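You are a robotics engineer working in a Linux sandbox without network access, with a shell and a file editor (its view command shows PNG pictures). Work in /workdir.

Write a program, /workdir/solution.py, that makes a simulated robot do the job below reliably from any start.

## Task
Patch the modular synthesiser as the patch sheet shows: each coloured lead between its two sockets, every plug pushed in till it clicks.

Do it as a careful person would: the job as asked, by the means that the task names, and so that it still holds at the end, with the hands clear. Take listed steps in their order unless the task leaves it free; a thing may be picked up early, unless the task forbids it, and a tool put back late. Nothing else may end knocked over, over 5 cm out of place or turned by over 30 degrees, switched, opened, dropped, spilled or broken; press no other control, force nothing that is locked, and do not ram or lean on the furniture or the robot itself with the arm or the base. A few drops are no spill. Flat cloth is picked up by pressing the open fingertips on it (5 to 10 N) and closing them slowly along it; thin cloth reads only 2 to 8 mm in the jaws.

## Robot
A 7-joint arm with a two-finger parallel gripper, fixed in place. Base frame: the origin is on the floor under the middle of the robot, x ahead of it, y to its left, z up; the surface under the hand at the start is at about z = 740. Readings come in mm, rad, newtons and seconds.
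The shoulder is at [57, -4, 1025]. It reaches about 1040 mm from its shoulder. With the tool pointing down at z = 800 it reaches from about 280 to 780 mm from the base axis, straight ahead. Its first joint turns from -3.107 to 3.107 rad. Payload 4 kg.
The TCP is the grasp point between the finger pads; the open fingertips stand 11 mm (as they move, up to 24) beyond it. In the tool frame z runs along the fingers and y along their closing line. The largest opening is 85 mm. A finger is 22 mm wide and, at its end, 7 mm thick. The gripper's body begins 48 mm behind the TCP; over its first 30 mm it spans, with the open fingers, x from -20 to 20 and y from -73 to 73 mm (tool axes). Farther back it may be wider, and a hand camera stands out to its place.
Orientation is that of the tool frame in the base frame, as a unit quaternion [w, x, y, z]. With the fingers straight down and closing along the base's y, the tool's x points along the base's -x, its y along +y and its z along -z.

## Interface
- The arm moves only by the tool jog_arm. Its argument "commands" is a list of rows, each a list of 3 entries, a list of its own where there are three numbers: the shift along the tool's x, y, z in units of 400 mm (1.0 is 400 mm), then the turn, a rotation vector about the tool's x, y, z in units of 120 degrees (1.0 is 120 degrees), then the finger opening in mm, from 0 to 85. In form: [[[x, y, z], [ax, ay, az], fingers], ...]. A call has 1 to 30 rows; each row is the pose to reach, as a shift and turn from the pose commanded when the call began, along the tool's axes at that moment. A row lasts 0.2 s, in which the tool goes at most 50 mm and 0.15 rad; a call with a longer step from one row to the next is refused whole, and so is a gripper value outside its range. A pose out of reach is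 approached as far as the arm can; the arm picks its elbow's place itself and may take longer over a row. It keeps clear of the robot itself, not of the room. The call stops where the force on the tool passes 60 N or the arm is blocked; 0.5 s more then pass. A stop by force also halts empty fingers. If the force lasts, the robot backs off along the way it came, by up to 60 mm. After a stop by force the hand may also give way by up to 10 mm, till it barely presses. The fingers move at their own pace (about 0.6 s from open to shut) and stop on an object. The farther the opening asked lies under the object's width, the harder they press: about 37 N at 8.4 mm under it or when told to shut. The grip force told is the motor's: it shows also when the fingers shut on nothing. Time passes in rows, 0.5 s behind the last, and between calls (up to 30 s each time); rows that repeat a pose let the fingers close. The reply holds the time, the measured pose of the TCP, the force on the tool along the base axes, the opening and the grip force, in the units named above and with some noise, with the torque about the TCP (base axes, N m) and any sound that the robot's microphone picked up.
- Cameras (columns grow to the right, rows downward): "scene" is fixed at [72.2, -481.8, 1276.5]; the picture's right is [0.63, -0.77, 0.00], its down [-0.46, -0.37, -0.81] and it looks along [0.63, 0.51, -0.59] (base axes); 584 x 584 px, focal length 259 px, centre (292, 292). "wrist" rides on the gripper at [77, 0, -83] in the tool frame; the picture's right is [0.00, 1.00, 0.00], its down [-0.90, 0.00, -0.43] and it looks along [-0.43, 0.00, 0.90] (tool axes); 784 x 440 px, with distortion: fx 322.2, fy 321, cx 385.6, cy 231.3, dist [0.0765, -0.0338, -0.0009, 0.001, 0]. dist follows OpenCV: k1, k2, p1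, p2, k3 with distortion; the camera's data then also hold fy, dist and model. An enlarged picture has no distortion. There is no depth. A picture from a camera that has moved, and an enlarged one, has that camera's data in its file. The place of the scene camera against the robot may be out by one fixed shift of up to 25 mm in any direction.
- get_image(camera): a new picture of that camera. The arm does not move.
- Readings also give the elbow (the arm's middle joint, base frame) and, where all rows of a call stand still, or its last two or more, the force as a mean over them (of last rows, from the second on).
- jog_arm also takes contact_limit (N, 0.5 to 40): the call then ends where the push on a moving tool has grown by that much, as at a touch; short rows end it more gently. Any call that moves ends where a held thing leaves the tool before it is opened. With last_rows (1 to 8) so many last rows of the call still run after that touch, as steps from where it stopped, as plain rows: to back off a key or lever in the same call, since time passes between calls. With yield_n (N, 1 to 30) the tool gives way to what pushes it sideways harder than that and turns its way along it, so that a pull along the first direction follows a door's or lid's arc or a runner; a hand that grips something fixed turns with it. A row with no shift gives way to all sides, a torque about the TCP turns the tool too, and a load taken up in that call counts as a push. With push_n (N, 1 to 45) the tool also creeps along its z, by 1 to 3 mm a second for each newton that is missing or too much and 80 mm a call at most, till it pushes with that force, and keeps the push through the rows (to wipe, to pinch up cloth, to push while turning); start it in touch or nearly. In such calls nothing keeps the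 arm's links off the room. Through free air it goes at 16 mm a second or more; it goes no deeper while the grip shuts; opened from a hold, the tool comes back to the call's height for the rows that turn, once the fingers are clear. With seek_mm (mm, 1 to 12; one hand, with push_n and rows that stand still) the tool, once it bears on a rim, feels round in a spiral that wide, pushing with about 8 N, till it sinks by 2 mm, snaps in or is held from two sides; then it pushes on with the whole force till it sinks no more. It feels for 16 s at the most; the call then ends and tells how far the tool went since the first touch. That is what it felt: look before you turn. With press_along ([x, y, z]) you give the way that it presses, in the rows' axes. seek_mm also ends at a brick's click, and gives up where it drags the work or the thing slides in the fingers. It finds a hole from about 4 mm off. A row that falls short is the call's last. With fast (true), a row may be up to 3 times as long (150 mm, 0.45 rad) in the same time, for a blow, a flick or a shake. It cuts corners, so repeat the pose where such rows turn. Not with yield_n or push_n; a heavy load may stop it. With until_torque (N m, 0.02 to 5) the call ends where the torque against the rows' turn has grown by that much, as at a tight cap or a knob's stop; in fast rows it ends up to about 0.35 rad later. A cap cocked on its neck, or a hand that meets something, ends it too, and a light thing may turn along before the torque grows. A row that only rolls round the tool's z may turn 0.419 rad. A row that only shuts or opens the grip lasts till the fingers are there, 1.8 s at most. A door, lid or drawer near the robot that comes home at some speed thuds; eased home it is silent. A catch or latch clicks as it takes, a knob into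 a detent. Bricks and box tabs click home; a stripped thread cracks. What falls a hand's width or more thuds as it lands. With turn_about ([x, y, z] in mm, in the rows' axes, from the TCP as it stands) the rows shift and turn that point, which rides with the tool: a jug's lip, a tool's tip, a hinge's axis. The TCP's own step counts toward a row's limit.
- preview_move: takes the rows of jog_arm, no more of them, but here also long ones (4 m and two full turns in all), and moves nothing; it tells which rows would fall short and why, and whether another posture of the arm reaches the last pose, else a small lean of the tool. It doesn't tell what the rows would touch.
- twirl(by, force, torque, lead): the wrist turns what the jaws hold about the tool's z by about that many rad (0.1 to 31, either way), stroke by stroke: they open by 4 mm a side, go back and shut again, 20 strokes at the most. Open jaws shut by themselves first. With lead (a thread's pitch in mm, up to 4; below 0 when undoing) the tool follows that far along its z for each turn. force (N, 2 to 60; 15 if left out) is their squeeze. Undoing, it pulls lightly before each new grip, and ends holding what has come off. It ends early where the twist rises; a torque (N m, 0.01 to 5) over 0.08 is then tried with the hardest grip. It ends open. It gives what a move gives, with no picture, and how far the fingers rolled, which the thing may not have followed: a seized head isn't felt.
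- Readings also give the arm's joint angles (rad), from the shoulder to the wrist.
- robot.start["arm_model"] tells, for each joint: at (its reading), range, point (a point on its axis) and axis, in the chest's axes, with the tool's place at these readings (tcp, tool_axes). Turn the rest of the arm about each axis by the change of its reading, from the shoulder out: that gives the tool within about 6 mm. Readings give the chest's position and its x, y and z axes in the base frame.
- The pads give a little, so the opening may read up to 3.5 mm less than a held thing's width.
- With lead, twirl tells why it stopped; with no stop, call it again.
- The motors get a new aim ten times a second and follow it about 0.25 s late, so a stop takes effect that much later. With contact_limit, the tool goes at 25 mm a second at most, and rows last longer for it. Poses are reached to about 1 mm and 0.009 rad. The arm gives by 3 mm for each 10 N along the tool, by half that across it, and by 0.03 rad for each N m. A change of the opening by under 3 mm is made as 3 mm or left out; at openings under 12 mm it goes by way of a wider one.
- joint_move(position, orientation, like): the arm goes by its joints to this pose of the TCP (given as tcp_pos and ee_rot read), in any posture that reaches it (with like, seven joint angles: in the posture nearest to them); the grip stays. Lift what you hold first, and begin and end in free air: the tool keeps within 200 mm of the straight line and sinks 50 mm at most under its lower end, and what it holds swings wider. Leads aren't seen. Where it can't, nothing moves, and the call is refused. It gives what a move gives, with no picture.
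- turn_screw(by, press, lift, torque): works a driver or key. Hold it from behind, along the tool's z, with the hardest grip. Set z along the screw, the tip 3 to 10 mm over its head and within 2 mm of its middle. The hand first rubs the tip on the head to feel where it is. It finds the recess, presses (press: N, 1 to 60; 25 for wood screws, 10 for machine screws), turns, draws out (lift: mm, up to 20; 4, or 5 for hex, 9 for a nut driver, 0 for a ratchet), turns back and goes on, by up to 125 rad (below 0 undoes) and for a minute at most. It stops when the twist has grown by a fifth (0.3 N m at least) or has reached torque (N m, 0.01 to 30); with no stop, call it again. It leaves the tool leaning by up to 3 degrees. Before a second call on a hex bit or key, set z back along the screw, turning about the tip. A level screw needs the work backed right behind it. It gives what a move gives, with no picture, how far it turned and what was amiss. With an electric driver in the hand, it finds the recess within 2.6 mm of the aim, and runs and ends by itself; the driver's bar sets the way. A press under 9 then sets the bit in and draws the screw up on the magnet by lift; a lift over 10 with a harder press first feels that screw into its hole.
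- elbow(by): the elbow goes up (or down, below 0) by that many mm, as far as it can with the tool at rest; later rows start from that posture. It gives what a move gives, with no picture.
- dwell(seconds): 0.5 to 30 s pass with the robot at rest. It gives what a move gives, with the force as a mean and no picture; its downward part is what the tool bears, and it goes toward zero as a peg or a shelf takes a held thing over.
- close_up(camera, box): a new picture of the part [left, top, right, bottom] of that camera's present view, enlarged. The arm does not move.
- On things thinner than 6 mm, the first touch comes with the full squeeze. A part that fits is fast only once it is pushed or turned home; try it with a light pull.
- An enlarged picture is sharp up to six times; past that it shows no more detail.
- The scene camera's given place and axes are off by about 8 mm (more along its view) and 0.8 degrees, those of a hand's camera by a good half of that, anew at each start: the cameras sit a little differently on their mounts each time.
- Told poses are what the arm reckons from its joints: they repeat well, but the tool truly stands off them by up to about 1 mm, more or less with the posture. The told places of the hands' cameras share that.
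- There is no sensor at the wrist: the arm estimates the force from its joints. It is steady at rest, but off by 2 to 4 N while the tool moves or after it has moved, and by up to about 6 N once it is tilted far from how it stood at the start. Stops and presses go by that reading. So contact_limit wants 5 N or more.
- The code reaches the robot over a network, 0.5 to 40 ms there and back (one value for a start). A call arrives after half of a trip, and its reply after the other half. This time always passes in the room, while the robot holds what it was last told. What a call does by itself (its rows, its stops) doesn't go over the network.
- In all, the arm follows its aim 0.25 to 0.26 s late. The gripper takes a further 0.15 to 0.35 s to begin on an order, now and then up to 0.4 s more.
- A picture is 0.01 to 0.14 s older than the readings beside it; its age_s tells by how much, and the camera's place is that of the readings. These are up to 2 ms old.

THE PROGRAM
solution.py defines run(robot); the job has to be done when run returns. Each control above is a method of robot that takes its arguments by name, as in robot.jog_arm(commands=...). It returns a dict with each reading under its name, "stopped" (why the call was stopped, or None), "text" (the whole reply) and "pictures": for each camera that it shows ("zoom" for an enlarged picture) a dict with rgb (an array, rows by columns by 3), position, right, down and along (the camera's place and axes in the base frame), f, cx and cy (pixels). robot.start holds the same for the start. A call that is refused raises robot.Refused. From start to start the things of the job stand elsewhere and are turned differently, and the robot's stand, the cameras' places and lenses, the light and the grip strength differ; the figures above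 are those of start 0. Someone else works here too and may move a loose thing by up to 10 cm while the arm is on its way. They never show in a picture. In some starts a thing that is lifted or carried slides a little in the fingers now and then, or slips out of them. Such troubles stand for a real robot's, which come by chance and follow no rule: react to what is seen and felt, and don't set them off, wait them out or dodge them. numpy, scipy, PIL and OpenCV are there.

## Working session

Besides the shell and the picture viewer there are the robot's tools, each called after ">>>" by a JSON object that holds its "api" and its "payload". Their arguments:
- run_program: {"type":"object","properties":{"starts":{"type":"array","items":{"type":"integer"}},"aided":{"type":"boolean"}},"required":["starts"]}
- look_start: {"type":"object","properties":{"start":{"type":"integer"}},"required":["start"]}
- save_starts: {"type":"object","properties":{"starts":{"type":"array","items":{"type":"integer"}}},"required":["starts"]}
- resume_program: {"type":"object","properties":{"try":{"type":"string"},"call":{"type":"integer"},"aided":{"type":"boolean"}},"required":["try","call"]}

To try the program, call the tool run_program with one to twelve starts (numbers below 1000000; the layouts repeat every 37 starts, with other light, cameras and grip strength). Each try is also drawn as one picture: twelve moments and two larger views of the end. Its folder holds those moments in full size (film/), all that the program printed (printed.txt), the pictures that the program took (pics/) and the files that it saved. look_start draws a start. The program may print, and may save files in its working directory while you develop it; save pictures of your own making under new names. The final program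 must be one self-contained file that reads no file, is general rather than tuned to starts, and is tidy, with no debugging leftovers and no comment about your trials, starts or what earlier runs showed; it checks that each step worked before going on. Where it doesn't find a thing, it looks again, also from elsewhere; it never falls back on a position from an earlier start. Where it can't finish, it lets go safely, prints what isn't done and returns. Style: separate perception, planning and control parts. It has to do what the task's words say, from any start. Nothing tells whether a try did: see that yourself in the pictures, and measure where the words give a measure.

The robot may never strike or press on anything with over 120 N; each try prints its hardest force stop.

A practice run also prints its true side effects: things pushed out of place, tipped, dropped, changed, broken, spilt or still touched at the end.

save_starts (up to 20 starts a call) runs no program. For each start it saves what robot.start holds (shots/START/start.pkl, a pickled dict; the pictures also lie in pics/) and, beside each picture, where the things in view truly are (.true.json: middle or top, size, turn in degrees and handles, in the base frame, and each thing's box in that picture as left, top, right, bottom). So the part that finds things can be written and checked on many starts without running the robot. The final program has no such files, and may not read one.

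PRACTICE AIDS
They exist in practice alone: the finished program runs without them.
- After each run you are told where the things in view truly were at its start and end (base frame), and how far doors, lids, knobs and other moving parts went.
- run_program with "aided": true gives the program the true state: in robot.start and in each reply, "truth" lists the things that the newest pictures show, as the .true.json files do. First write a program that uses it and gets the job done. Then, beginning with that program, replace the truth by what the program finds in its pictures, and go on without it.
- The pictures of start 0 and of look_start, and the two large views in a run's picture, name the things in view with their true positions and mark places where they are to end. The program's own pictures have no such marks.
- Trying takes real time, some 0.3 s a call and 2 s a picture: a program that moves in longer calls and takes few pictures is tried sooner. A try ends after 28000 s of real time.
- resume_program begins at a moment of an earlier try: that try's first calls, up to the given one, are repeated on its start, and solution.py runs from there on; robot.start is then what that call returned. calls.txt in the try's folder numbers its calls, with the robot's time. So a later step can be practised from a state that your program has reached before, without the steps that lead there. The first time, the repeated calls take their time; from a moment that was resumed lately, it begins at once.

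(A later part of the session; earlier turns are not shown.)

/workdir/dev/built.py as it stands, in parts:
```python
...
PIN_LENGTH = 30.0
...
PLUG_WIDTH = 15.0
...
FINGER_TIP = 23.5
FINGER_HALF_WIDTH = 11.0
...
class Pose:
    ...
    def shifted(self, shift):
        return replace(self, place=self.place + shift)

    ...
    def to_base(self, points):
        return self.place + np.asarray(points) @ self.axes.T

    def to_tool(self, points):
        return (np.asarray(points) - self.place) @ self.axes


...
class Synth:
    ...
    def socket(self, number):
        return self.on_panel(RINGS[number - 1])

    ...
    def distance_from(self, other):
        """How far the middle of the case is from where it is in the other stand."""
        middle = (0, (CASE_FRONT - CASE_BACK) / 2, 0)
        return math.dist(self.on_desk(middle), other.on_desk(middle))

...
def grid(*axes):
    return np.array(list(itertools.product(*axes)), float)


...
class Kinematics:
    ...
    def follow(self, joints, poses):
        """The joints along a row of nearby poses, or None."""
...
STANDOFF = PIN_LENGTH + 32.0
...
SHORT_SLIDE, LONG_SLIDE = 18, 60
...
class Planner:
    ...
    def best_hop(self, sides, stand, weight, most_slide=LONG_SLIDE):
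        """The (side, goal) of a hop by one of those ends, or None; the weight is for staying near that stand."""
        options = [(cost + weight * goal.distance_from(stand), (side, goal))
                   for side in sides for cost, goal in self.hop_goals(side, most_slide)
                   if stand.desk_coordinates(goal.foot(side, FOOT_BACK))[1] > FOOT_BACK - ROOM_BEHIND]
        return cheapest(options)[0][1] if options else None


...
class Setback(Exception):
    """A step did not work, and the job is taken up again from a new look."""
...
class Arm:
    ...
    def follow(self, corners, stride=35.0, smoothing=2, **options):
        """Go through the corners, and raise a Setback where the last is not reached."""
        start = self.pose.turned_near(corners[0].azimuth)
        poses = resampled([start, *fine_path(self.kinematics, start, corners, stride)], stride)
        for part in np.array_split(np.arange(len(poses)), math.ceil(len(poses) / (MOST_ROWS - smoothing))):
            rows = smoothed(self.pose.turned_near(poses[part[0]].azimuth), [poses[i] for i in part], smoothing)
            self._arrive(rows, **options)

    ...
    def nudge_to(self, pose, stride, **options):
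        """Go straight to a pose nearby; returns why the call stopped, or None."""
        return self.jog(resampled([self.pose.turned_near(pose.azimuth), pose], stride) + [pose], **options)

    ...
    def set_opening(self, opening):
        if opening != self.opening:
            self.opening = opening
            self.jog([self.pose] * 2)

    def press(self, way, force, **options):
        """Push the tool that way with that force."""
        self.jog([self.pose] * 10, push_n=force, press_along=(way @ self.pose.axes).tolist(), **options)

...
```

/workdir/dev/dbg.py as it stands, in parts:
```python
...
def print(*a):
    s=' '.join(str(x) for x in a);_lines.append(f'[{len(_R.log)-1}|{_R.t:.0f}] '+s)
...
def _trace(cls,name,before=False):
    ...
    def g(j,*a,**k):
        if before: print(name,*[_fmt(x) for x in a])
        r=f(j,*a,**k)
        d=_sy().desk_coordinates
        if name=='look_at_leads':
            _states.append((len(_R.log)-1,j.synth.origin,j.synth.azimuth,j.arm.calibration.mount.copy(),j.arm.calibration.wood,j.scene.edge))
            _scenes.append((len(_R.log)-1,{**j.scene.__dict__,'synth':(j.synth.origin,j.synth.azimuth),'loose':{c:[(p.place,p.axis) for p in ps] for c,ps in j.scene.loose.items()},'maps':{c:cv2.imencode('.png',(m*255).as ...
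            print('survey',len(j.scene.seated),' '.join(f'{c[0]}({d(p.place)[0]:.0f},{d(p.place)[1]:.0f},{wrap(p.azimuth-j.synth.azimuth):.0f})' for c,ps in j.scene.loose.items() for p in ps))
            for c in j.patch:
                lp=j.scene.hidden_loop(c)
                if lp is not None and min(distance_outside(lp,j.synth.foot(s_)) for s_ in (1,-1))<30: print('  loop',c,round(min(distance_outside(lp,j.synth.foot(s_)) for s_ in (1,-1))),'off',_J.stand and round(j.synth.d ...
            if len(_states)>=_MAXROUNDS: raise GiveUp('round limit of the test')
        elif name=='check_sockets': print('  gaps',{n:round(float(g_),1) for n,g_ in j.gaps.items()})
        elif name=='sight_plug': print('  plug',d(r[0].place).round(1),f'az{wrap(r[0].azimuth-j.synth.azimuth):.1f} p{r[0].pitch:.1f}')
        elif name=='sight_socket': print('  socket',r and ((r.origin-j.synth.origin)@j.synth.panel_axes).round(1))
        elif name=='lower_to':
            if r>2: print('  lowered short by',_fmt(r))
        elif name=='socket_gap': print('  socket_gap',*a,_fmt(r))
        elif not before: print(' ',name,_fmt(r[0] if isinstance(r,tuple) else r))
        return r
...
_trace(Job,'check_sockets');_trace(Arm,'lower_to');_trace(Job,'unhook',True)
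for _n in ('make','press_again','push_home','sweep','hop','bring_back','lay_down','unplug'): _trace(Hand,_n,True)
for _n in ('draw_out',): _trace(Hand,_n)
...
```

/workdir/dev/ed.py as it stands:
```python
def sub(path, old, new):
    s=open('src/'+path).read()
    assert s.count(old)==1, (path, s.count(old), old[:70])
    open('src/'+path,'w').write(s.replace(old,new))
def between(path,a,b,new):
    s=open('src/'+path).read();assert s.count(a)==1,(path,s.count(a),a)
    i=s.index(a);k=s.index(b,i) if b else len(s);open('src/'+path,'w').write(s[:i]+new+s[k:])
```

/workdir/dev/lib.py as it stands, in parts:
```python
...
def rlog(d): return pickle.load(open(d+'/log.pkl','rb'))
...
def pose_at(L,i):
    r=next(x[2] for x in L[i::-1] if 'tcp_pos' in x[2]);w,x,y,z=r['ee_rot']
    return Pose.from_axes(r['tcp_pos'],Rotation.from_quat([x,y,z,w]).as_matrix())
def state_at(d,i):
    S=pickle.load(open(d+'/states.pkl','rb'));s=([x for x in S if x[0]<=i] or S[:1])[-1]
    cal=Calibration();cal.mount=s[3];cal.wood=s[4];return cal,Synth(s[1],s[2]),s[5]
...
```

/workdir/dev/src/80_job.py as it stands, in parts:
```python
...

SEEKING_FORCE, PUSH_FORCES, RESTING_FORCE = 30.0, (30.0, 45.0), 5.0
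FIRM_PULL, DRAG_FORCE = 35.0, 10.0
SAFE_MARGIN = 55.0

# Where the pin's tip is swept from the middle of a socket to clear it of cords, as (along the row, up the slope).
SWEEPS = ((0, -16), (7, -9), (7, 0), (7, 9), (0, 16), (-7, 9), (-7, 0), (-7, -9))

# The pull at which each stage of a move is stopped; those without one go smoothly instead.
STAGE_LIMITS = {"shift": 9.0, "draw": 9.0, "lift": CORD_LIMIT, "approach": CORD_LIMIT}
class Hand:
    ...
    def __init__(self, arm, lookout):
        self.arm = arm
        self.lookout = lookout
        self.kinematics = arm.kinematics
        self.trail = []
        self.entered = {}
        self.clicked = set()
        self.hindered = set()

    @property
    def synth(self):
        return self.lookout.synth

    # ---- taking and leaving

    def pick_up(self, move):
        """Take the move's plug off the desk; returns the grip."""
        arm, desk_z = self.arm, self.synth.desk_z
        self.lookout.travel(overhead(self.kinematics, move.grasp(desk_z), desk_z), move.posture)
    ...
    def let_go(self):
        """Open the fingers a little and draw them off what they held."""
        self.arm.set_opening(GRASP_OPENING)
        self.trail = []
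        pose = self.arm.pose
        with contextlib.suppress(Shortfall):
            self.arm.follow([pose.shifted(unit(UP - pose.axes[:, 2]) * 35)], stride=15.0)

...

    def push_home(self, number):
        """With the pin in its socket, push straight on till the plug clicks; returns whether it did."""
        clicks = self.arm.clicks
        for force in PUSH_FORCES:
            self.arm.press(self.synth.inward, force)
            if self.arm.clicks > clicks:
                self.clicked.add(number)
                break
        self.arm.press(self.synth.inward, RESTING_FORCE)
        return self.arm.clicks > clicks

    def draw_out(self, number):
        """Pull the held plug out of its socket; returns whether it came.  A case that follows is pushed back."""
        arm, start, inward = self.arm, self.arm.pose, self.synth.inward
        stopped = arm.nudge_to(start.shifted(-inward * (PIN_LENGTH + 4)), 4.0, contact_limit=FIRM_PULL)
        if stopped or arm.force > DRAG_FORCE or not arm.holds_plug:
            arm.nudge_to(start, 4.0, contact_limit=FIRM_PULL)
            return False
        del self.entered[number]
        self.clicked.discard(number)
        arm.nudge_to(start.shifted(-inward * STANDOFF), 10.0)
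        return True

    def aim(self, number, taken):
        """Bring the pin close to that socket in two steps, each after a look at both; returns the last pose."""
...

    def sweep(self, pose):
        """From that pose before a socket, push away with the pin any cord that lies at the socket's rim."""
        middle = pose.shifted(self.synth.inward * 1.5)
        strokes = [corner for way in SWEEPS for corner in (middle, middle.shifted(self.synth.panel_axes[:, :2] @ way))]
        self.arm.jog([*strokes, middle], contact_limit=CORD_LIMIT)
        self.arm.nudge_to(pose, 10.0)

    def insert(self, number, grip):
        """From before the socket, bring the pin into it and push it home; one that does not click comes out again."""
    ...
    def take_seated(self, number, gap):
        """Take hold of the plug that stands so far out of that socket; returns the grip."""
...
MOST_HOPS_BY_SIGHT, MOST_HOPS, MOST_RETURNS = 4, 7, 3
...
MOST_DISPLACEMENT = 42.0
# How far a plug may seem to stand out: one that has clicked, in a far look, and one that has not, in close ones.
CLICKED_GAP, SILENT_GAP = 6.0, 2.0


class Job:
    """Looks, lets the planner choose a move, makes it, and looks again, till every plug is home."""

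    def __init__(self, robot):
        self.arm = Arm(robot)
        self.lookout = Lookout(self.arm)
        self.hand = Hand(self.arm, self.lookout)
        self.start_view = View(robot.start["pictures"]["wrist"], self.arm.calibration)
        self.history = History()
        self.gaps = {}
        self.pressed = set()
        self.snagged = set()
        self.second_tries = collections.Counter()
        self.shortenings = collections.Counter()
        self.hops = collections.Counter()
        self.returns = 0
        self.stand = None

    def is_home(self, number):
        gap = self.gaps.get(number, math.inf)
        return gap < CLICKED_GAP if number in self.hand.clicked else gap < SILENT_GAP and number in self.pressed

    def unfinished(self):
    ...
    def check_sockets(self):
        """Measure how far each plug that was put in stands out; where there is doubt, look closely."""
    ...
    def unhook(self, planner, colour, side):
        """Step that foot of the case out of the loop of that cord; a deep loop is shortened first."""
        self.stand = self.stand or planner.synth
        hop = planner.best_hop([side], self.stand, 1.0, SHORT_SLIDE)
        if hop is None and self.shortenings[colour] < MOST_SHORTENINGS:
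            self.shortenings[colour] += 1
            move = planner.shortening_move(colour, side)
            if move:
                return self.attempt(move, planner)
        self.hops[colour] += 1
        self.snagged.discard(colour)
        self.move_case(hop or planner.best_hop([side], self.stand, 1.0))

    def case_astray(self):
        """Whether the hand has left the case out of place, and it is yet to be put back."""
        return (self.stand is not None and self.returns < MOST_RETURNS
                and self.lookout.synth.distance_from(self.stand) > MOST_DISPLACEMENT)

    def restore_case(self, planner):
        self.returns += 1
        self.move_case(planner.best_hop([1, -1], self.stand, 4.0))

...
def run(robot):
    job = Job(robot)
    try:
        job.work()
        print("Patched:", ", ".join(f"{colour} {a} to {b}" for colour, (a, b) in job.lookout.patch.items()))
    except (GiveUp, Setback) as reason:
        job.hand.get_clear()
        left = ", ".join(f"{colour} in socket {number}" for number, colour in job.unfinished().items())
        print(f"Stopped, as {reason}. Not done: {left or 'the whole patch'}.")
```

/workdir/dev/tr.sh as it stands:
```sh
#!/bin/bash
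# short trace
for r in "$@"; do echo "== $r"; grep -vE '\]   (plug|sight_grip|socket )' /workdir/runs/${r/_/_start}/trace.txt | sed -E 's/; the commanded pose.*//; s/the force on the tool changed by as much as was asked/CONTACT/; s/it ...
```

```bash
cd /workdir/dev; cat src/35_plugs.py; cat lib.py | head -60
```

```text
# =============================================================================
# Perception: plugs
# =============================================================================

def grid(*axes):
    return np.array(list(itertools.product(*axes)), float)


# Points of a plug seen from above, as (behind the shoulder, aside), that have its colour or have not.
PLUG_BODY = grid((9, 14, 20, 26, 31), (-4.5, 0, 4.5))
PLUG_BOOT = grid((38, 42, 46), (0,))
PLUG_FLANKS = grid((10, 20, 30), (-13, 13))
PLUG_BOOT_FLANKS = grid((43, 47), (-8, 8))
PLUG_PIN = grid((-1, -6, -12), (-3, 0, 3))


def plug_on_desk(view, colour, spot):
    """The level plug near that spot that best fits the colours, and how well it does (0 to 1)."""
    trials = grid(np.arange(0, 360, 10), np.arange(-8, 9, 2), (-2, 0, 2))
    angles = np.radians(trials[:, 0])
    axes = np.column_stack([np.cos(angles), np.sin(angles), 0 * angles])
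    sides = np.cross(UP, axes)
    places = spot + axes * trials[:, 1:2] + sides * trials[:, 2:]

    def share(pattern):
        points = (places[:, None] + axes[:, None] * (GRIP_POINT - pattern[:, :1])
                  + sides[:, None] * pattern[:, 1:])
        return view.sample(view.colour(colour), points).mean(axis=1)

    scores = (0.7 * share(PLUG_BODY) + 0.3 * share(PLUG_BOOT) - 0.6 * share(PLUG_PIN)
              - 0.4 * share(PLUG_FLANKS) - 0.3 * share(PLUG_BOOT_FLANKS))
    best = scores.argmax()
    return Plug(colour, places[best], axes[best]), scores[best]


def body_outline(plug, eye):
    """Points on the outline of a plug's coloured body as seen from the eye, and their neighbours along it."""
    aside = unit(np.cross(plug.axis, eye - plug.place))
    toward = np.cross(aside, plug.axis)
    from_behind = (eye - plug.point(BODY_BACK)) @ plug.axis < 0
    back_arc = np.array((104, 114, 124, 134) if from_behind else (44, 52, 60, 68))
    sides = grid(np.linspace(BODY_FRONT + 3, BODY_BACK - 3, 6), (-87, 87))
    rims = np.vstack([grid((BODY_FRONT,), np.linspace(-56, 56, 8)), grid((BODY_BACK,), [*back_arc, *-back_arc])])

    def on_body(stations):
        angles = np.radians(stations[:, 1:])
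        return plug.point(stations[:, 0]) + BODY_RADIUS * (toward * np.cos(angles) + aside * np.sin(angles))

    return on_body(np.vstack([sides, rims])), on_body(np.vstack([sides + (1, 0), rims + (0, 2)]))


def match_outline(view, plug, reach):
    """For each point of the outline: its outward normal, the nearest edge of the colour, and whether it is one."""
    points, neighbours = map(view.project, body_outline(plug, view.place))
    normals = (neighbours - points) @ [[0, 1], [-1, 0]]
    normals /= np.linalg.norm(normals, axis=1, keepdims=True) + 1e-9
    normals *= np.sign(np.sum(normals * (points - points.mean(axis=0)), axis=1, keepdims=True))
    scale = view.mm_per_pixel(plug.place)
    gap = max(1.0, 0.4 / scale)
    count = math.ceil(2 * reach / scale / gap) + 4
    offsets = np.arange(-count, count + 1) * gap / 2
    lines = (points[:, None] + normals[:, None] * offsets[:, None]).astype(np.float32)
    colour, shade = (cv2.remap(image, lines[..., 0], lines[..., 1], cv2.INTER_LINEAR, borderMode=cv2.BORDER_REPLICATE)
                     for image in (view.colour(plug.colour), view.shade(plug.colour)))
    inner, outer = np.maximum.accumulate(colour, axis=1)[:, 2:-6], colour[:, 8:]
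    falls = np.maximum(0.7 * (colour[:, 2:-6] - colour[:, 6:-2]) + 1.3 * (shade[:, 2:-6] - shade[:, 6:-2]), 0)
    falls *= np.clip(0.4 + inner / 0.25, 0, 1) * np.clip((0.8 - outer) / 0.5, 0, 1)
    offsets = offsets[4:-4]
    steepest = offsets[np.argmax(falls * (1 - 0.4 * np.abs(offsets) / offsets[-1]), axis=1)]
    weights = falls * (np.abs(offsets - steepest[:, None]) < 1.2 * gap) + 1e-9
    edges = points + normals * (weights @ offsets / weights.sum(axis=1))[:, None]
    return normals, edges, weights.max(axis=1) > 0.3


def fit_plug(views, plug, frame, doubt, reaches=(4.0, 2.0, 1.2)):
    """Fit a plug to its outline in the views; returns the fit and the share of the outline that agrees.

    The doubt is how far it may lie off the given one: along the frame's three axes (mm), and
    turned about the frame's second and third (degrees).
    """
    doubt = np.array(doubt, float)
    values = np.zeros(5)

    def moved(change):
        change = change * doubt
        return Plug(plug.colour, plug.place + frame @ change[:3],
                    turn_matrix(frame[:, 1:] @ np.radians(change[3:])) @ plug.axis)

    def errors(change):
        trial = moved(change)
        return np.concatenate([
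            np.sum(normals * (view.project(body_outline(trial, view.place)[0]) - edges), axis=1)
            * view.mm_per_pixel(trial.place) for view, (normals, edges, _) in zip(views, matches)])

    for reach in reaches:
        matches = [match_outline(view, moved(values), reach) for view in views]
        found = np.concatenate([match[2] for match in matches])
        misses = errors(values)
        slopes = np.column_stack([(errors(values + step) - misses) / 0.01 for step in 0.01 * np.eye(5)])
        step = np.zeros(5)
        for tolerance in (reach, reach / 2, reach / 4):
            weights = found / (1 + ((misses + slopes @ step) / tolerance) ** 2) / 0.5 ** 2
            step = -np.linalg.solve((slopes.T * weights) @ slopes + np.eye(5), (slopes.T * weights) @ misses + values)
        values = values + step
    leeway = 0.4 + 0.5 * max(view.mm_per_pixel(plug.place) for view in views)
    return moved(values), float(np.mean(found & (np.abs(errors(values)) < leeway)))


def level_frame(azimuth):
    return np.column_stack([heading(azimuth), heading(azimuth + 90), UP])


def lying_plug(colour, spot, azimuth, desk_z):
    return Plug(colour, spot * (1, 1, 0) + UP * (desk_z + AXIS_HEIGHT), heading(azimuth))


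def loose_plugs(view, synth, colour):
    """The plugs of that colour that one picture shows on the desk, each with a score."""
    spots = synth.on_desk(desk_grid(AXIS_HEIGHT))
    body = blur(view.sample(view.colour(colour), spots), 3.5 / DESK_CELL)
    found = []
    for column, row in peaks(body, int(12 / DESK_CELL), 0.5, 16):
        spot = spots[row, column]
        if not well_seen(view, synth, spot):
            continue
        plug, score = plug_on_desk(view, colour, spot)
        if score > 0.4:
            plug, agreement = fit_plug([view], plug, level_frame(plug.azimuth), (5, 5, 0.5, 3, 15))
            if agreement > 0.5 and view.shows(plug.point([0, BOOT_END])).all():
                found.append((score * agreement / view.mm_per_pixel(spot) ** 0.5, plug))
    return found


def distinct_plugs(scored):
    """The best of each group of sightings of one plug, best first."""
    plugs = []
    for _, plug in sorted(scored, key=lambda sighting: -sighting[0]):
        if all(np.linalg.norm(plug.place - other.place) > 13 for other in plugs):
            plugs.append(plug)
    return plugs


def plug_close_up(views, plug, desk_z):
    """A loose plug as close views show it: flat on the desk, unless a raised one fits clearly better."""
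    frame = level_frame(plug.azimuth)
    flat, flat_agreement = fit_plug(views, lying_plug(plug.colour, plug.place, plug.azimuth, desk_z), frame,
                                    (6, 6, 0.3, 0.5, 15))
    if flat_agreement > 0.85:
        return flat, flat_agreement
    sight = unit(views[-1].place - plug.place)
    guesses = [Plug(plug.colour, plug.place + sight * rise / sight[2], direction(plug.azimuth, pitch))
               for rise, pitch in ((3, 0), (4, -12), (10, 0), (10, 15), (14, -22), (24, -35))]
    fits = [fit_plug(views, guess, frame, (8, 8, 8, 15, 15), (5.0, 3.0, 2.0, 1.2)) for guess in guesses]
    raised, agreement = max(fits, key=lambda fit: fit[1])
    clearly = agreement > flat_agreement + 0.1 and raised.place[2] > desk_z + AXIS_HEIGHT - 1.5
    return (raised, agreement) if clearly else (flat, flat_agreement)


def lead_volume(views, points):
    """For each of a grid of points in space, whether all the views show a lead of one colour there."""
    return np.max([np.min([view.sample(view.colour(colour), points) for view in views], axis=0)
                   for colour in LEAD_CHROMA], axis=0) > 0.5


def seated_gap(views, synth, number, colour):
    """How far the plug of that colour stands out from home in that socket; None where none shows there."""
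    def filled(plug):
        shares = [0.0]
        for view in views:
            outline = body_outline(plug, view.place)[0]
            inside = outline + 0.3 * (plug.place - outline)
            if view.shows(inside).all():
                shares.append(view.sample(view.colour(colour), inside[None]).mean())
        return max(shares)

    plug = max((synth.plug_at(number, colour, gap) for gap in (0, 7, 14, 21)), key=filled)
    if filled(plug) < 0.4:
        return None
    clear = [view for view in views if view.shows(plug.place)]
    plug, _ = fit_plug(clear, plug, synth.panel_axes[:, [2, 0, 1]], (8, 0.5, 0.5, 1, 1))
    return (synth.socket(number) - plug.point(0)) @ synth.inward


def held_plug(view, pose, taken):
    """The plug between the fingers, in tool axes, or None. It may have slid or turned since it was taken."""
    def fit(along, down, turn):
        guess = Plug(taken.colour, taken.place + taken.axis * along + (0, 0, down),
                     turn_matrix((0, math.radians(turn), 0)) @ taken.axis)
        plug, agreement = fit_plug([view], guess.in_base(pose), pose.axes, (3, 1.5, 2, 8, 1))
        return plug.in_tool(pose), agreement

    plug, agreement = fit(0, 0, 0)
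    if agreement < 0.8:
        plug, agreement = max(itertools.starmap(fit, grid((0, -7, 7, -14, 14), (0, -4, 4), (0, -15, 15))),
                              key=lambda found: found[1] - 0.012 * math.dist(found[0].place, taken.place))
    return plug if agreement > 0.6 else None
import glob,pickle,json,time,sys
_src=''.join(open(f).read() for f in sorted(glob.glob('/workdir/dev/src/*.py')))
open('/workdir/dev/built.py','w').write(_src)
sys.path.insert(0,'/workdir/dev')
from built import *
from mont import mont,load
np.set_printoptions(suppress=True,precision=2,linewidth=170)
def things(s):
    T={}
    for c in ('scene','wrist'):
        for t in json.load(open(f'/workdir/shots/{s}/pics/000_{c}.true.json'))['things']: T[(t['name'],tuple(t['centre']))]=t
    return list(T.values())
def true_plug(t):
    a=direction(t['yaw']-90,t['tilt']-90);return Plug(t['name'].split()[0],np.array(t['centre'])-14*a,a)
def true_synth(T):
    for t in T:
        if t['name'].startswith('mod'): return Synth(np.array(t['centre'])-61.6*heading(t['yaw']+90)-7*UP,t['yaw']+90)
def pic(f):
    j=json.load(open(f[:-4]+'.json'));j['rgb']=cv2.imread(f)[:,:,::-1].copy();return j
def rlog(d): return pickle.load(open(d+'/log.pkl','rb'))
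def run_views(d,cal,kind='wrist'):
    return [View(pic(f),cal) for f in sorted(glob.glob(f'{d}/pics/*_{kind}.png'))]
def survey_of(d):
    cal=Calibration();V=run_views(d,cal)[:7]
    sy=next(s for s in map(find_synth,V) if s)
    for reach in (9,3.5,3.5): sy,m=fit_synth(V,sy,reach,10,True)
    cal.learn_wood(V,sy);return cal,V,sy
def rdir(r): return r if r.startswith('/') else f'/workdir/runs/{r.replace("_","_start")}'
def run_pics(d):
    L=rlog(d);F=sorted((f for f in glob.glob(d+'/pics/*.png') if not f.split('/')[-1].startswith('000')),key=lambda f:int(f.split('/')[-1].split('_')[0]))
    return dict(zip([i for i,x in enumerate(L) if x[0] in('get_image','close_up')],F))
def pose_at(L,i):
    r=next(x[2] for x in L[i::-1] if 'tcp_pos' in x[2]);w,x,y,z=r['ee_rot']
    return Pose.from_axes(r['tcp_pos'],Rotation.from_quat([x,y,z,w]).as_matrix())
def state_at(d,i):
    S=pickle.load(open(d+'/states.pkl','rb'));s=([x for x in S if x[0]<=i] or S[:1])[-1]
    cal=Calibration();cal.mount=s[3];cal.wood=s[4];return cal,Synth(s[1],s[2]),s[5]
def view_at(d,i): return View(pic(run_pics(d)[i]),state_at(d,i)[0])
def truth_at(L,i):
    T=L[i][2].get('truth',[]);return T['things'] if isinstance(T,dict) else T
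```

```bash
cd /workdir/dev; cat > room.py <<'E'
from lib import *
for d in sorted(glob.glob('/workdir/runs/035_start*')):
    L=rlog(d);out=[]
    for i,(n,kw,r) in enumerate(L):
        if n=='jog_arm' and 'push_n' in kw and kw['push_n']>=30:
            cal,sy,e=state_at(d,i);p=pose_at(L,i)
            c=p.to_base(grid((-11,11),(0,),(FINGER_TIP,)))
            room=((sy.origin-c)@sy.inward).min()
            out.append(f"{room:.1f}{'*' if 'snap' in r['text'] else ''}{'' if 'seek_mm' in kw else 'p'}")
    print(d[-3:],' '.join(out))
E
python room.py; grep -n "def insert" -A32 src_v9/80_job.py
```

```text
167 4.3* 3.5* 5.0* 5.3* 6.8* 0.5* 3.5* 3.1*
220 3.6* 4.8* 4.0* 5.7* 8.2 7.6p 0.7*p 5.5* 3.4* 10.1 4.6*p 2.9* 8.1 7.7p 1.9p 13.1p 12.4p 14.3 13.6p 12.5p 13.1p 11.4p 14.0 13.7p 12.3p 13.4p 11.3p 12.8 12.6p 11.3p 13.8p 12.3p 14.3 13.8p 12.3p 13.4p 10.1p 13.5 12.8p 11.7p 13.0p 11.6p 13.6 12.9p 11.6p 12.9p 11.0p 13.9 13.2p 12.2p 13.4p 11.4p 12.7 12.1p 11.3p
223 6.3* 3.4* -0.5* 4.7* 0.1* 3.4* 1.2* 4.5* 1.1* 4.4*
241 -1.5* 3.6* 1.9* 2.2* 4.0* 4.0* 2.1* 1.0*
262 5.2* 5.9* 4.7* 7.0* 4.2* 4.4* 4.4* 5.7* 3.4* 7.4*
272 4.6* 6.1* 5.1* 5.1* 5.4* 4.0* 5.2* 5.7* 5.0* 5.2*
273 4.9* 2.4* 5.4* -1.0 -1.1p -1.2p -0.6p -0.9p 5.9* 5.1* 0.8* 4.9* 4.3 4.1p 3.2p 12.7p 3.2p 8.5* 4.5*
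274 2.2* 3.4* 4.5* 3.0* 3.9* 3.6* 2.2* 4.2* 4.0* 4.8*
277 1.9* 4.8* 3.8* 4.3* 2.9* 4.3* 2.4* 2.7* 1.8* 3.8*
278 2.0* 0.2* -1.2* 1.3* 9.8 3.9*p 4.6* -2.9* 2.7* 4.1* 2.9*
286 3.8* 1.2* 2.9* 2.5* -1.4* -1.3* 4.1* 2.6* 2.5* -1.2*
315 7.6* 5.1* 5.9* 6.4* 5.9* 6.6* 5.7* 4.6*
363:    def insert(self, number, grip):
364-        """From before the socket, bring the pin into it and push it home; one that does not click comes out again."""
365-        arm, inward = self.arm, self.synth.inward
366-        for _ in range(3):
367-            pose = self.aim(number, grip)
368-            clicks = arm.clicks
369-            arm.press(inward, SEEKING_FORCE, seek_mm=4)
370-            travelled = (arm.pose.place - pose.place) @ inward
371-            if arm.clicks > clicks or travelled > 12:
372-                self.entered[number] = grip.colour
373-                if arm.clicks > clicks:
374-                    return self.clicked.add(number)
375-                arm.nudge_to(pose.shifted(inward * (travelled - 1)), 10.0)
376-                if self.push_home(number) or not self.draw_out(number, LIGHT_PULL):
377-                    return None
378-            else:
379-                arm.follow([pose.shifted(-inward * (STANDOFF - PIN_LENGTH))], stride=10.0)
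380-        raise Setback(f"the plug did not go home in socket {number}")
381-
382-    def take_seated(self, number, gap):
383-        """Take hold of the plug that stands so far out of that socket; returns the grip."""
384-        colour = self.entered[number]
385-        level = lying_plug(colour, np.zeros(3), 0, 0)
386-        for tilt in (22.0, 27.0, 18.0, 14.0, *STRETCHING_TILTS):
387-            grip = level.in_tool(grasp_pose(level, tilt, False, 0).shifted(np.array([-3.0, 0, -3.0])))
388-            pose = holding(grip, self.synth.plug_at(number, colour, max(gap, 0.0)))
389-            way = approach_from_above(self.kinematics, self.synth.desk_z, [
390-                pose.shifted(UP * 45), pose, *(pose.shifted(self.synth.inward * far) for far in (gap + 6, -STANDOFF))])
391-            if way:
392-                self.lookout.travel(*way)
393-                self.arm.set_opening(GRASP_OPENING)
394-                self.arm.follow([pose.shifted(UP * 45)], stride=25.0)
395-                self.arm.lower_to(pose, TOUCH_LIMIT)
```

```bash
cd /workdir/dev; cp -r src src_v10; cat ed.py; python - <<'E'
from ed import *
f='80_job.py'
between(f,"# Where the pin's tip is swept","# The pull at which each stage","")
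sub(f,"        self.hindered = set()\n","")
between(f,"    def sweep(self, pose):","    def take_seated(",'''    def insert(self, number, grip):
        """From before the socket, bring the pin into it and push it home; one that does not click comes out again."""
        arm, inward = self.arm, self.synth.inward
        for _ in range(3):
            pose = self.aim(number, grip)
            clicks = arm.clicks
            arm.press(inward, SEEKING_FORCE, seek_mm=4, turn_about=pose.to_tool(self.synth.socket(number)).tolist())
            travelled = (arm.pose.place - pose.place) @ inward
            if arm.clicks > clicks:
                self.entered[number] = grip.colour
                return self.clicked.add(number)
            if travelled > 12:
                self.entered[number] = grip.colour
                arm.nudge_to(pose.shifted(inward * (travelled - 1)), 10.0)
                if self.push_home(number) or not self.draw_out(number):
                    return None
                break
            arm.follow([pose.shifted(-inward * (STANDOFF - PIN_LENGTH))], stride=10.0)
        raise Setback(f"the plug did not go home in socket {number}")

''')
between(f,"    def push_home(self, number):","    def draw_out(",'''    def grip_farther_back(self):
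        """Where the fingertips come too near the panel to push a plug home, take it again farther back."""
        pose, inward = self.arm.pose, self.synth.inward
        tips = pose.to_base(grid((-FINGER_HALF_WIDTH, FINGER_HALF_WIDTH), (0,), (FINGER_TIP,)))
        room = ((self.synth.origin - tips) @ inward).min()
        if room < LEAST_ROOM:
            self.arm.set_opening(PLUG_WIDTH + 5)
            self.arm.nudge_to(pose.shifted(-inward * (AMPLE_ROOM - room)), 5.0)
            self.arm.set_opening(0.0)

    def push_home(self, number):
        """With the pin in its socket, push straight on till the plug clicks; returns whether it did."""
        clicks = self.arm.clicks
        for force in PUSH_FORCES:
            self.grip_farther_back()
            self.arm.press(self.synth.inward, force)
            self.arm.press(self.synth.inward, RESTING_FORCE)
            if self.arm.clicks > clicks:
                self.clicked.add(number)
                return True
        return False

''')
sub(f,"SEEKING_FORCE, PUSH_FORCES, RESTING_FORCE = 30.0, (30.0, 45.0), 5.0\n","SEEKING_FORCE, PUSH_FORCES, RESTING_FORCE = 30.0, (30.0, 45.0, 45.0), 5.0\n")
sub(f,"SAFE_MARGIN = 55.0\n","SAFE_MARGIN = 55.0\n\n# The room between the fingertips and the panel under which a plug is taken again, and the room then made.\nLEAST_ROOM, AMPLE_ROOM = 4.0, 11.0\n")
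E
sed -i "s/'push_home','sweep',/'push_home',/" dbg.py
sed -n '/^SEEKING/,/^class Hand/p' src/80_job.py
cat > body.py <<'E'
print('res',hand.push_home(1), arm.width)
hand.let_go()
job.check_sockets()
E
python mkres.py 035_273 156 "{1:'red'}" "()" body.py
```

```text
def sub(path, old, new):
    s=open('src/'+path).read()
    assert s.count(old)==1, (path, s.count(old), old[:70])
    open('src/'+path,'w').write(s.replace(old,new))
def between(path,a,b,new):
    s=open('src/'+path).read();assert s.count(a)==1,(path,s.count(a),a)
    i=s.index(a);k=s.index(b,i) if b else len(s);open('src/'+path,'w').write(s[:i]+new+s[k:])
SEEKING_FORCE, PUSH_FORCES, RESTING_FORCE = 30.0, (30.0, 45.0, 45.0), 5.0
FIRM_PULL, DRAG_FORCE = 35.0, 10.0
SAFE_MARGIN = 55.0

# The room between the fingertips and the panel under which a plug is taken again, and the room then made.
LEAST_ROOM, AMPLE_ROOM = 4.0, 11.0

# The pull at which each stage of a move is stopped; those without one go smoothly instead.
STAGE_LIMITS = {"shift": 9.0, "draw": 9.0, "lift": CORD_LIMIT, "approach": CORD_LIMIT}


class Hand:
2727 ../solution.py
```

>>> {"api": "resume_program", "payload": {"try": "035_start273", "call": 156, "aided": true}}

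```text
start 273: the program ran to its end; ended at 474 s after 11 calls; force stops 0; side effects: none; picture: runs/044_start273/film.png
truly, at the start (base frame, mm): red synthesiser lead middle [432.0, 294.0, 743.0]; red synthesiser plug middle [337.0, 221.0, 747.0], turned -41.0 degrees; red synthesiser plug middle [372.0, 191.0, 747.0], turned -41.0 degrees; yellow synthesiser lead middle [40.0, 786.0, 743.0]; yellow synthesiser plug middle [-86.0, 736.0, 747.0], turned -59.0 degrees; yellow synthesiser plug middle [-62.0, 697.0, 747.0], turned -59.0 degrees; blue synthesiser lead middle [156.0, 403.0, 743.0]; blue synthesiser plug middle [247.0, 324.0, 747.0], turned 60.0 degrees; blue synthesiser plug middle [270.0, 363.0, 747.0], turned 60.0 degrees; green synthesiser lead middle [202.0, 710.0, 743.0]; green synthesiser plug middle [83.0, 690.0, 747.0], turned -70.0 degrees; green synthesiser plug middle [99.0, 647.0, 747.0], turned -70.0 degrees; purple synthesiser lead middle [634.0, 294.0, 743.0]; purple synthesiser plug middle [591.0, 181.0, 747.0], turned -10.0 degrees; purple synthesiser plug middle [636.0, 173.0, 747.0], turned -10.0 degrees; modular synthesiser middle [330.0, 484.0, 804.0], turned -43.0 degrees
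truly, at the end (base frame, mm): red synthesiser lead middle [118.0, 545.0, 826.0]; red synthesiser plug middle [123.0, 597.0, 800.0], turned 121.0 degrees; red synthesiser plug middle [215.0, 486.0, 800.0], turned 128.0 degrees; yellow synthesiser lead middle [40.0, 786.0, 743.0]; yellow synthesiser plug middle [-86.0, 736.0, 747.0], turned -59.0 degrees; yellow synthesiser plug middle [-62.0, 697.0, 747.0], turned -59.0 degrees; blue synthesiser lead middle [146.0, 405.0, 807.0]; blue synthesiser plug middle [238.0, 458.0, 800.0], turned 138.0 degrees; blue synthesiser plug middle [192.0, 513.0, 800.0], turned 157.0 degrees; green synthesiser lead middle [201.0, 712.0, 743.0]; green synthesiser plug middle [83.0, 690.0, 747.0], turned -70.0 degrees; green synthesiser plug middle [99.0, 648.0, 748.0], turned -70.0 degrees; purple synthesiser lead middle [634.0, 294.0, 743.0]; purple synthesiser plug middle [591.0, 181.0, 747.0], turned -10.0 degrees; purple synthesiser plug middle [636.0, 173.0, 747.0], turned -10.0 degrees; modular synthesiser middle [301.0, 486.0, 804.0], turned -51.0 degrees
[11|474] Patched: red 1 to 5, yellow 2 to 8, blue 4 to 6, green 7 to 10, purple 9 to 11 | setbacks 0 | real 36
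```

```bash
cd /workdir/dev; cat ../runs/044_start273/trace.txt; ./tr.sh 035_273 | sed -n 1,80p
```

```text
[0|0] push_home 1
[4|460]    ~ jog_arm heard: snap
[5|462] res True 14.4
[11|474]   gaps {1: -0.1}
[11|474] Patched: red 1 to 5, yellow 2 to 8, blue 4 to 6, green 7 to 10, purple 9 to 11
== 035_273
[18|53]   loop red -11 off None
[18|53] unhook  red 1
[18|53] hop 1 [-35 40.] [-32 -8.]
[26|86]  ~ CONTACT
[42|136]   loop red 24 off 29
[42|136] make blue@[79 88 7.] az-71 tilt18.0 f0 l0 -> 6 park[-268 100.] turn71 draw[-77 306.] bend-1 
[55|174]  ~ heard: thud
[70|229] make blue@[-191 106 7.] az62 tilt18.0 f0 l0 -> 4 turn-62 
[99|290]   loop red 25 off 29
[99|290] make red@[271 58 7.] az-171 tilt14.0 f0 l0 -> 5 park[-304 100.] turn171 draw[499 80.] bend1 
[128|382] make red@[-90 111 7.] az106 tilt18.0 f0 l0 -> 1 turn-106 
[152|444]  ~ went: [12.3, 10.2, -9.3] | sank
[153|445] push_home 1
[157|454]  ~ CONTACT
[157|454]   draw_out False
[167|475]   socket_gap 1 red 2.9
[167|475] press_again 1 2.9
[175|503]  ~ CONTACT
[175|503]   lowered short by 8.9
[176|505] push_home 1
[190|535]   socket_gap 1 red 3.0
[194|545] unplug 1 3.0 
[198|558]   lowered short by 2.5
[199|561] Setback: the fingers did not get hold of the plug in socket 1
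[209|581]   socket_gap 1 red 3.0
[209|581] press_again 1 3.0
[214|593] Setback: the fingers did not get hold of the plug in socket 1
[217|600]  ~ the held thing left the tool
[227|618]   socket_gap 1 red 0.9
[231|628] make green@[-292 -37 7.] az161 tilt26.0 f1 l0 -> [-310 71 7.] turn0 
[259|704]   socket_gap 1 red 1.3
[263|714] make green@[-277 6 7.] az178 tilt14.0 f1 l0 -> [-295 114 7.] turn-80 
[276|752]   lowered short by 3.5
[284|766]  ~ CONTACT
[284|766] bring_back
[287|771] Setback: CONTACT
[297|796]   socket_gap 1 red 1.5
[301|806]   loop green 14 off 29
[301|806] unhook  green -1
[301|806] hop -1 [15 -5.] [15 -1.]
[309|840]  ~ CONTACT
[311|844]  ~ the held thing left the tool
[311|844] Setback: the end of the case did not stay lifted
[321|865]   socket_gap 1 red -0.1
[325|874]   loop green -9 off 20
[325|874] unhook  green -1
[325|874] hop -1 [33 -8.] [36 44.]
[329|887]  ~ CONTACT
[331|893]  ~ the held thing left the tool
[331|893] Setback: the end of the case did not stay lifted
[341|915]   socket_gap 1 red 1.1
[345|923] make green@[-309 47 7.] az150 tilt0.0 f0 l0 -> [-351 4 7.] turn0 
[373|1003]   socket_gap 1 red 0.7
[377|1012] make green@[-357 21 7.] az139 tilt18.0 f0 l0 -> 7 park[268 67.] turn-139 bend1 
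[417|1139]   socket_gap 1 red 0.4
[417|1139] make green@[169 99 7.] az-60 tilt18.0 f0 l0 -> 10 turn60 
[455|1242]   socket_gap 1 red 0.7
[459|1251] make yellow@[-425 11 7.] az165 tilt0.0 f0 l0 -> [-367 27 7.] turn0 
[477|1298]   lowered short by 2.6
[491|1339]   socket_gap 1 red 0.6
[495|1348] make yellow@[-370 29 7.] az168 tilt18.0 f0 l0 -> 8 park[364 67.] turn-168 bend1 
[535|1478]   socket_gap 1 red 1.0
[535|1478] make yellow@[222 101 7.] az-55 tilt18.0 f0 l0 -> 2 turn55 
[564|1548]   socket_gap 1 red 1.6
[568|1557] make purple@[390 -80 7.] az-145 tilt18.0 f0 l0 -> 9 park[340 67.] turn145 bend-1 
[593|1647]  ~ went: [12.3, 13.1, -15.7] | sank
[594|1648] push_home 9
[598|1657]  ~ CONTACT
[598|1657]   draw_out False
[612|1698]   socket_gap 1 red 1.7
[616|1715]   socket_gap 9 purple 3.6
[616|1715] press_again 9 3.6
[621|1738] push_home 9
[634|1768]   socket_gap 1 red 0.7
[638|1785]   socket_gap 9 purple 3.1
[638|1785] unplug 9 3.1 
[644|1812]   draw_out True
[644|1812] lay_down  9 [-1.4  0 18.8] th22.0 None
[659|1844]   socket_gap 1 red 1.1
```

```bash
cd /workdir/dev; python - <<'E'
from ed import *
f='80_job.py'
sub(f,'''        self.clicked = set()

    @property
    def synth(self):
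        return self.lookout.synth
''','''        self.clicked = set()
        self.stand = None

    @property
    def synth(self):
        return self.lookout.synth

    def keep_stand(self):
        """Where the case stood before the hand first pulled at it."""
        self.stand = self.stand or self.synth
        return self.stand
''')
sub(f,'''        arm, start, inward = self.arm, self.arm.pose, self.synth.inward
        stopped''','''        arm, start, inward = self.arm, self.arm.pose, self.synth.inward
        self.keep_stand()
        stopped''')
sub(f,'''        self.returns = 0
        self.stand = None
''','''        self.redos = collections.Counter()
        self.returns = 0
''')
sub(f,'''        return gap < CLICKED_GAP if number in self.hand.clicked else gap < SILENT_GAP and number in self.pressed
''','''        if number in self.hand.clicked:
            return gap < CLICKED_GAP
        return gap < SILENT_GAP and number in self.pressed and self.redos[number] >= SILENT_REDOS
''')
sub(f,'''        self.stand = self.stand or planner.synth
        hop = planner.best_hop([side], self.stand, 1.0, SHORT_SLIDE)''','''        stand = self.hand.keep_stand()
        hop = planner.best_hop([side], stand, 1.0, SHORT_SLIDE)''')
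sub(f,"planner.best_hop([side], self.stand, 1.0))","planner.best_hop([side], stand, 1.0))")
sub(f,'''        return (self.stand is not None and self.returns < MOST_RETURNS
                and self.lookout.synth.distance_from(self.stand) > MOST_DISPLACEMENT)''','''        return (self.hand.stand is not None and self.returns < MOST_RETURNS
                and self.lookout.synth.distance_from(self.hand.stand) > MOST_DISPLACEMENT)''')
sub(f,"planner.best_hop([1, -1], self.stand, 4.0)","planner.best_hop([1, -1], self.hand.stand, 4.0)")
sub(f,'''        self.stand = self.stand or planner.synth
        self.pressed.discard(number)
''','''        self.redos[number] += 1
        self.pressed.discard(number)
''')
sub(f,'''CLICKED_GAP, SILENT_GAP = 6.0, 2.0
''','''CLICKED_GAP, SILENT_GAP = 6.0, 2.0

# A plug that was not heard to click counts as home only after so many tries to put it in afresh.
SILENT_REDOS = 2
''')
sub(f,'''        print("Patched:", ", ".join(f"{colour} {a} to {b}" for colour, (a, b) in job.lookout.patch.items()))
''','''        print("Patched:", ", ".join(f"{colour} {a} to {b}" for colour, (a, b) in job.lookout.patch.items()))
        for number in sorted(set(job.hand.entered) - job.hand.clicked):
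            print(f"The plug in socket {number} looks home, but was not heard to click.")
''')
E
sed -i 's/_J\.stand/_J.hand.stand/g' dbg.py; grep -n "self.stand" src/80_job.py; ./mk.sh; python -c "
print([(s,s%37) for s in (352,389,347,331,336,346,348,351,360,333,340,365)])"
```

```text
245:        self.stand = None
253:        self.stand = self.stand or self.synth
254:        return self.stand
2741 ../solution.py
[(352, 19), (389, 19), (347, 14), (331, 35), (336, 3), (346, 13), (348, 15), (351, 18), (360, 27), (333, 0), (340, 7), (365, 32)]
```

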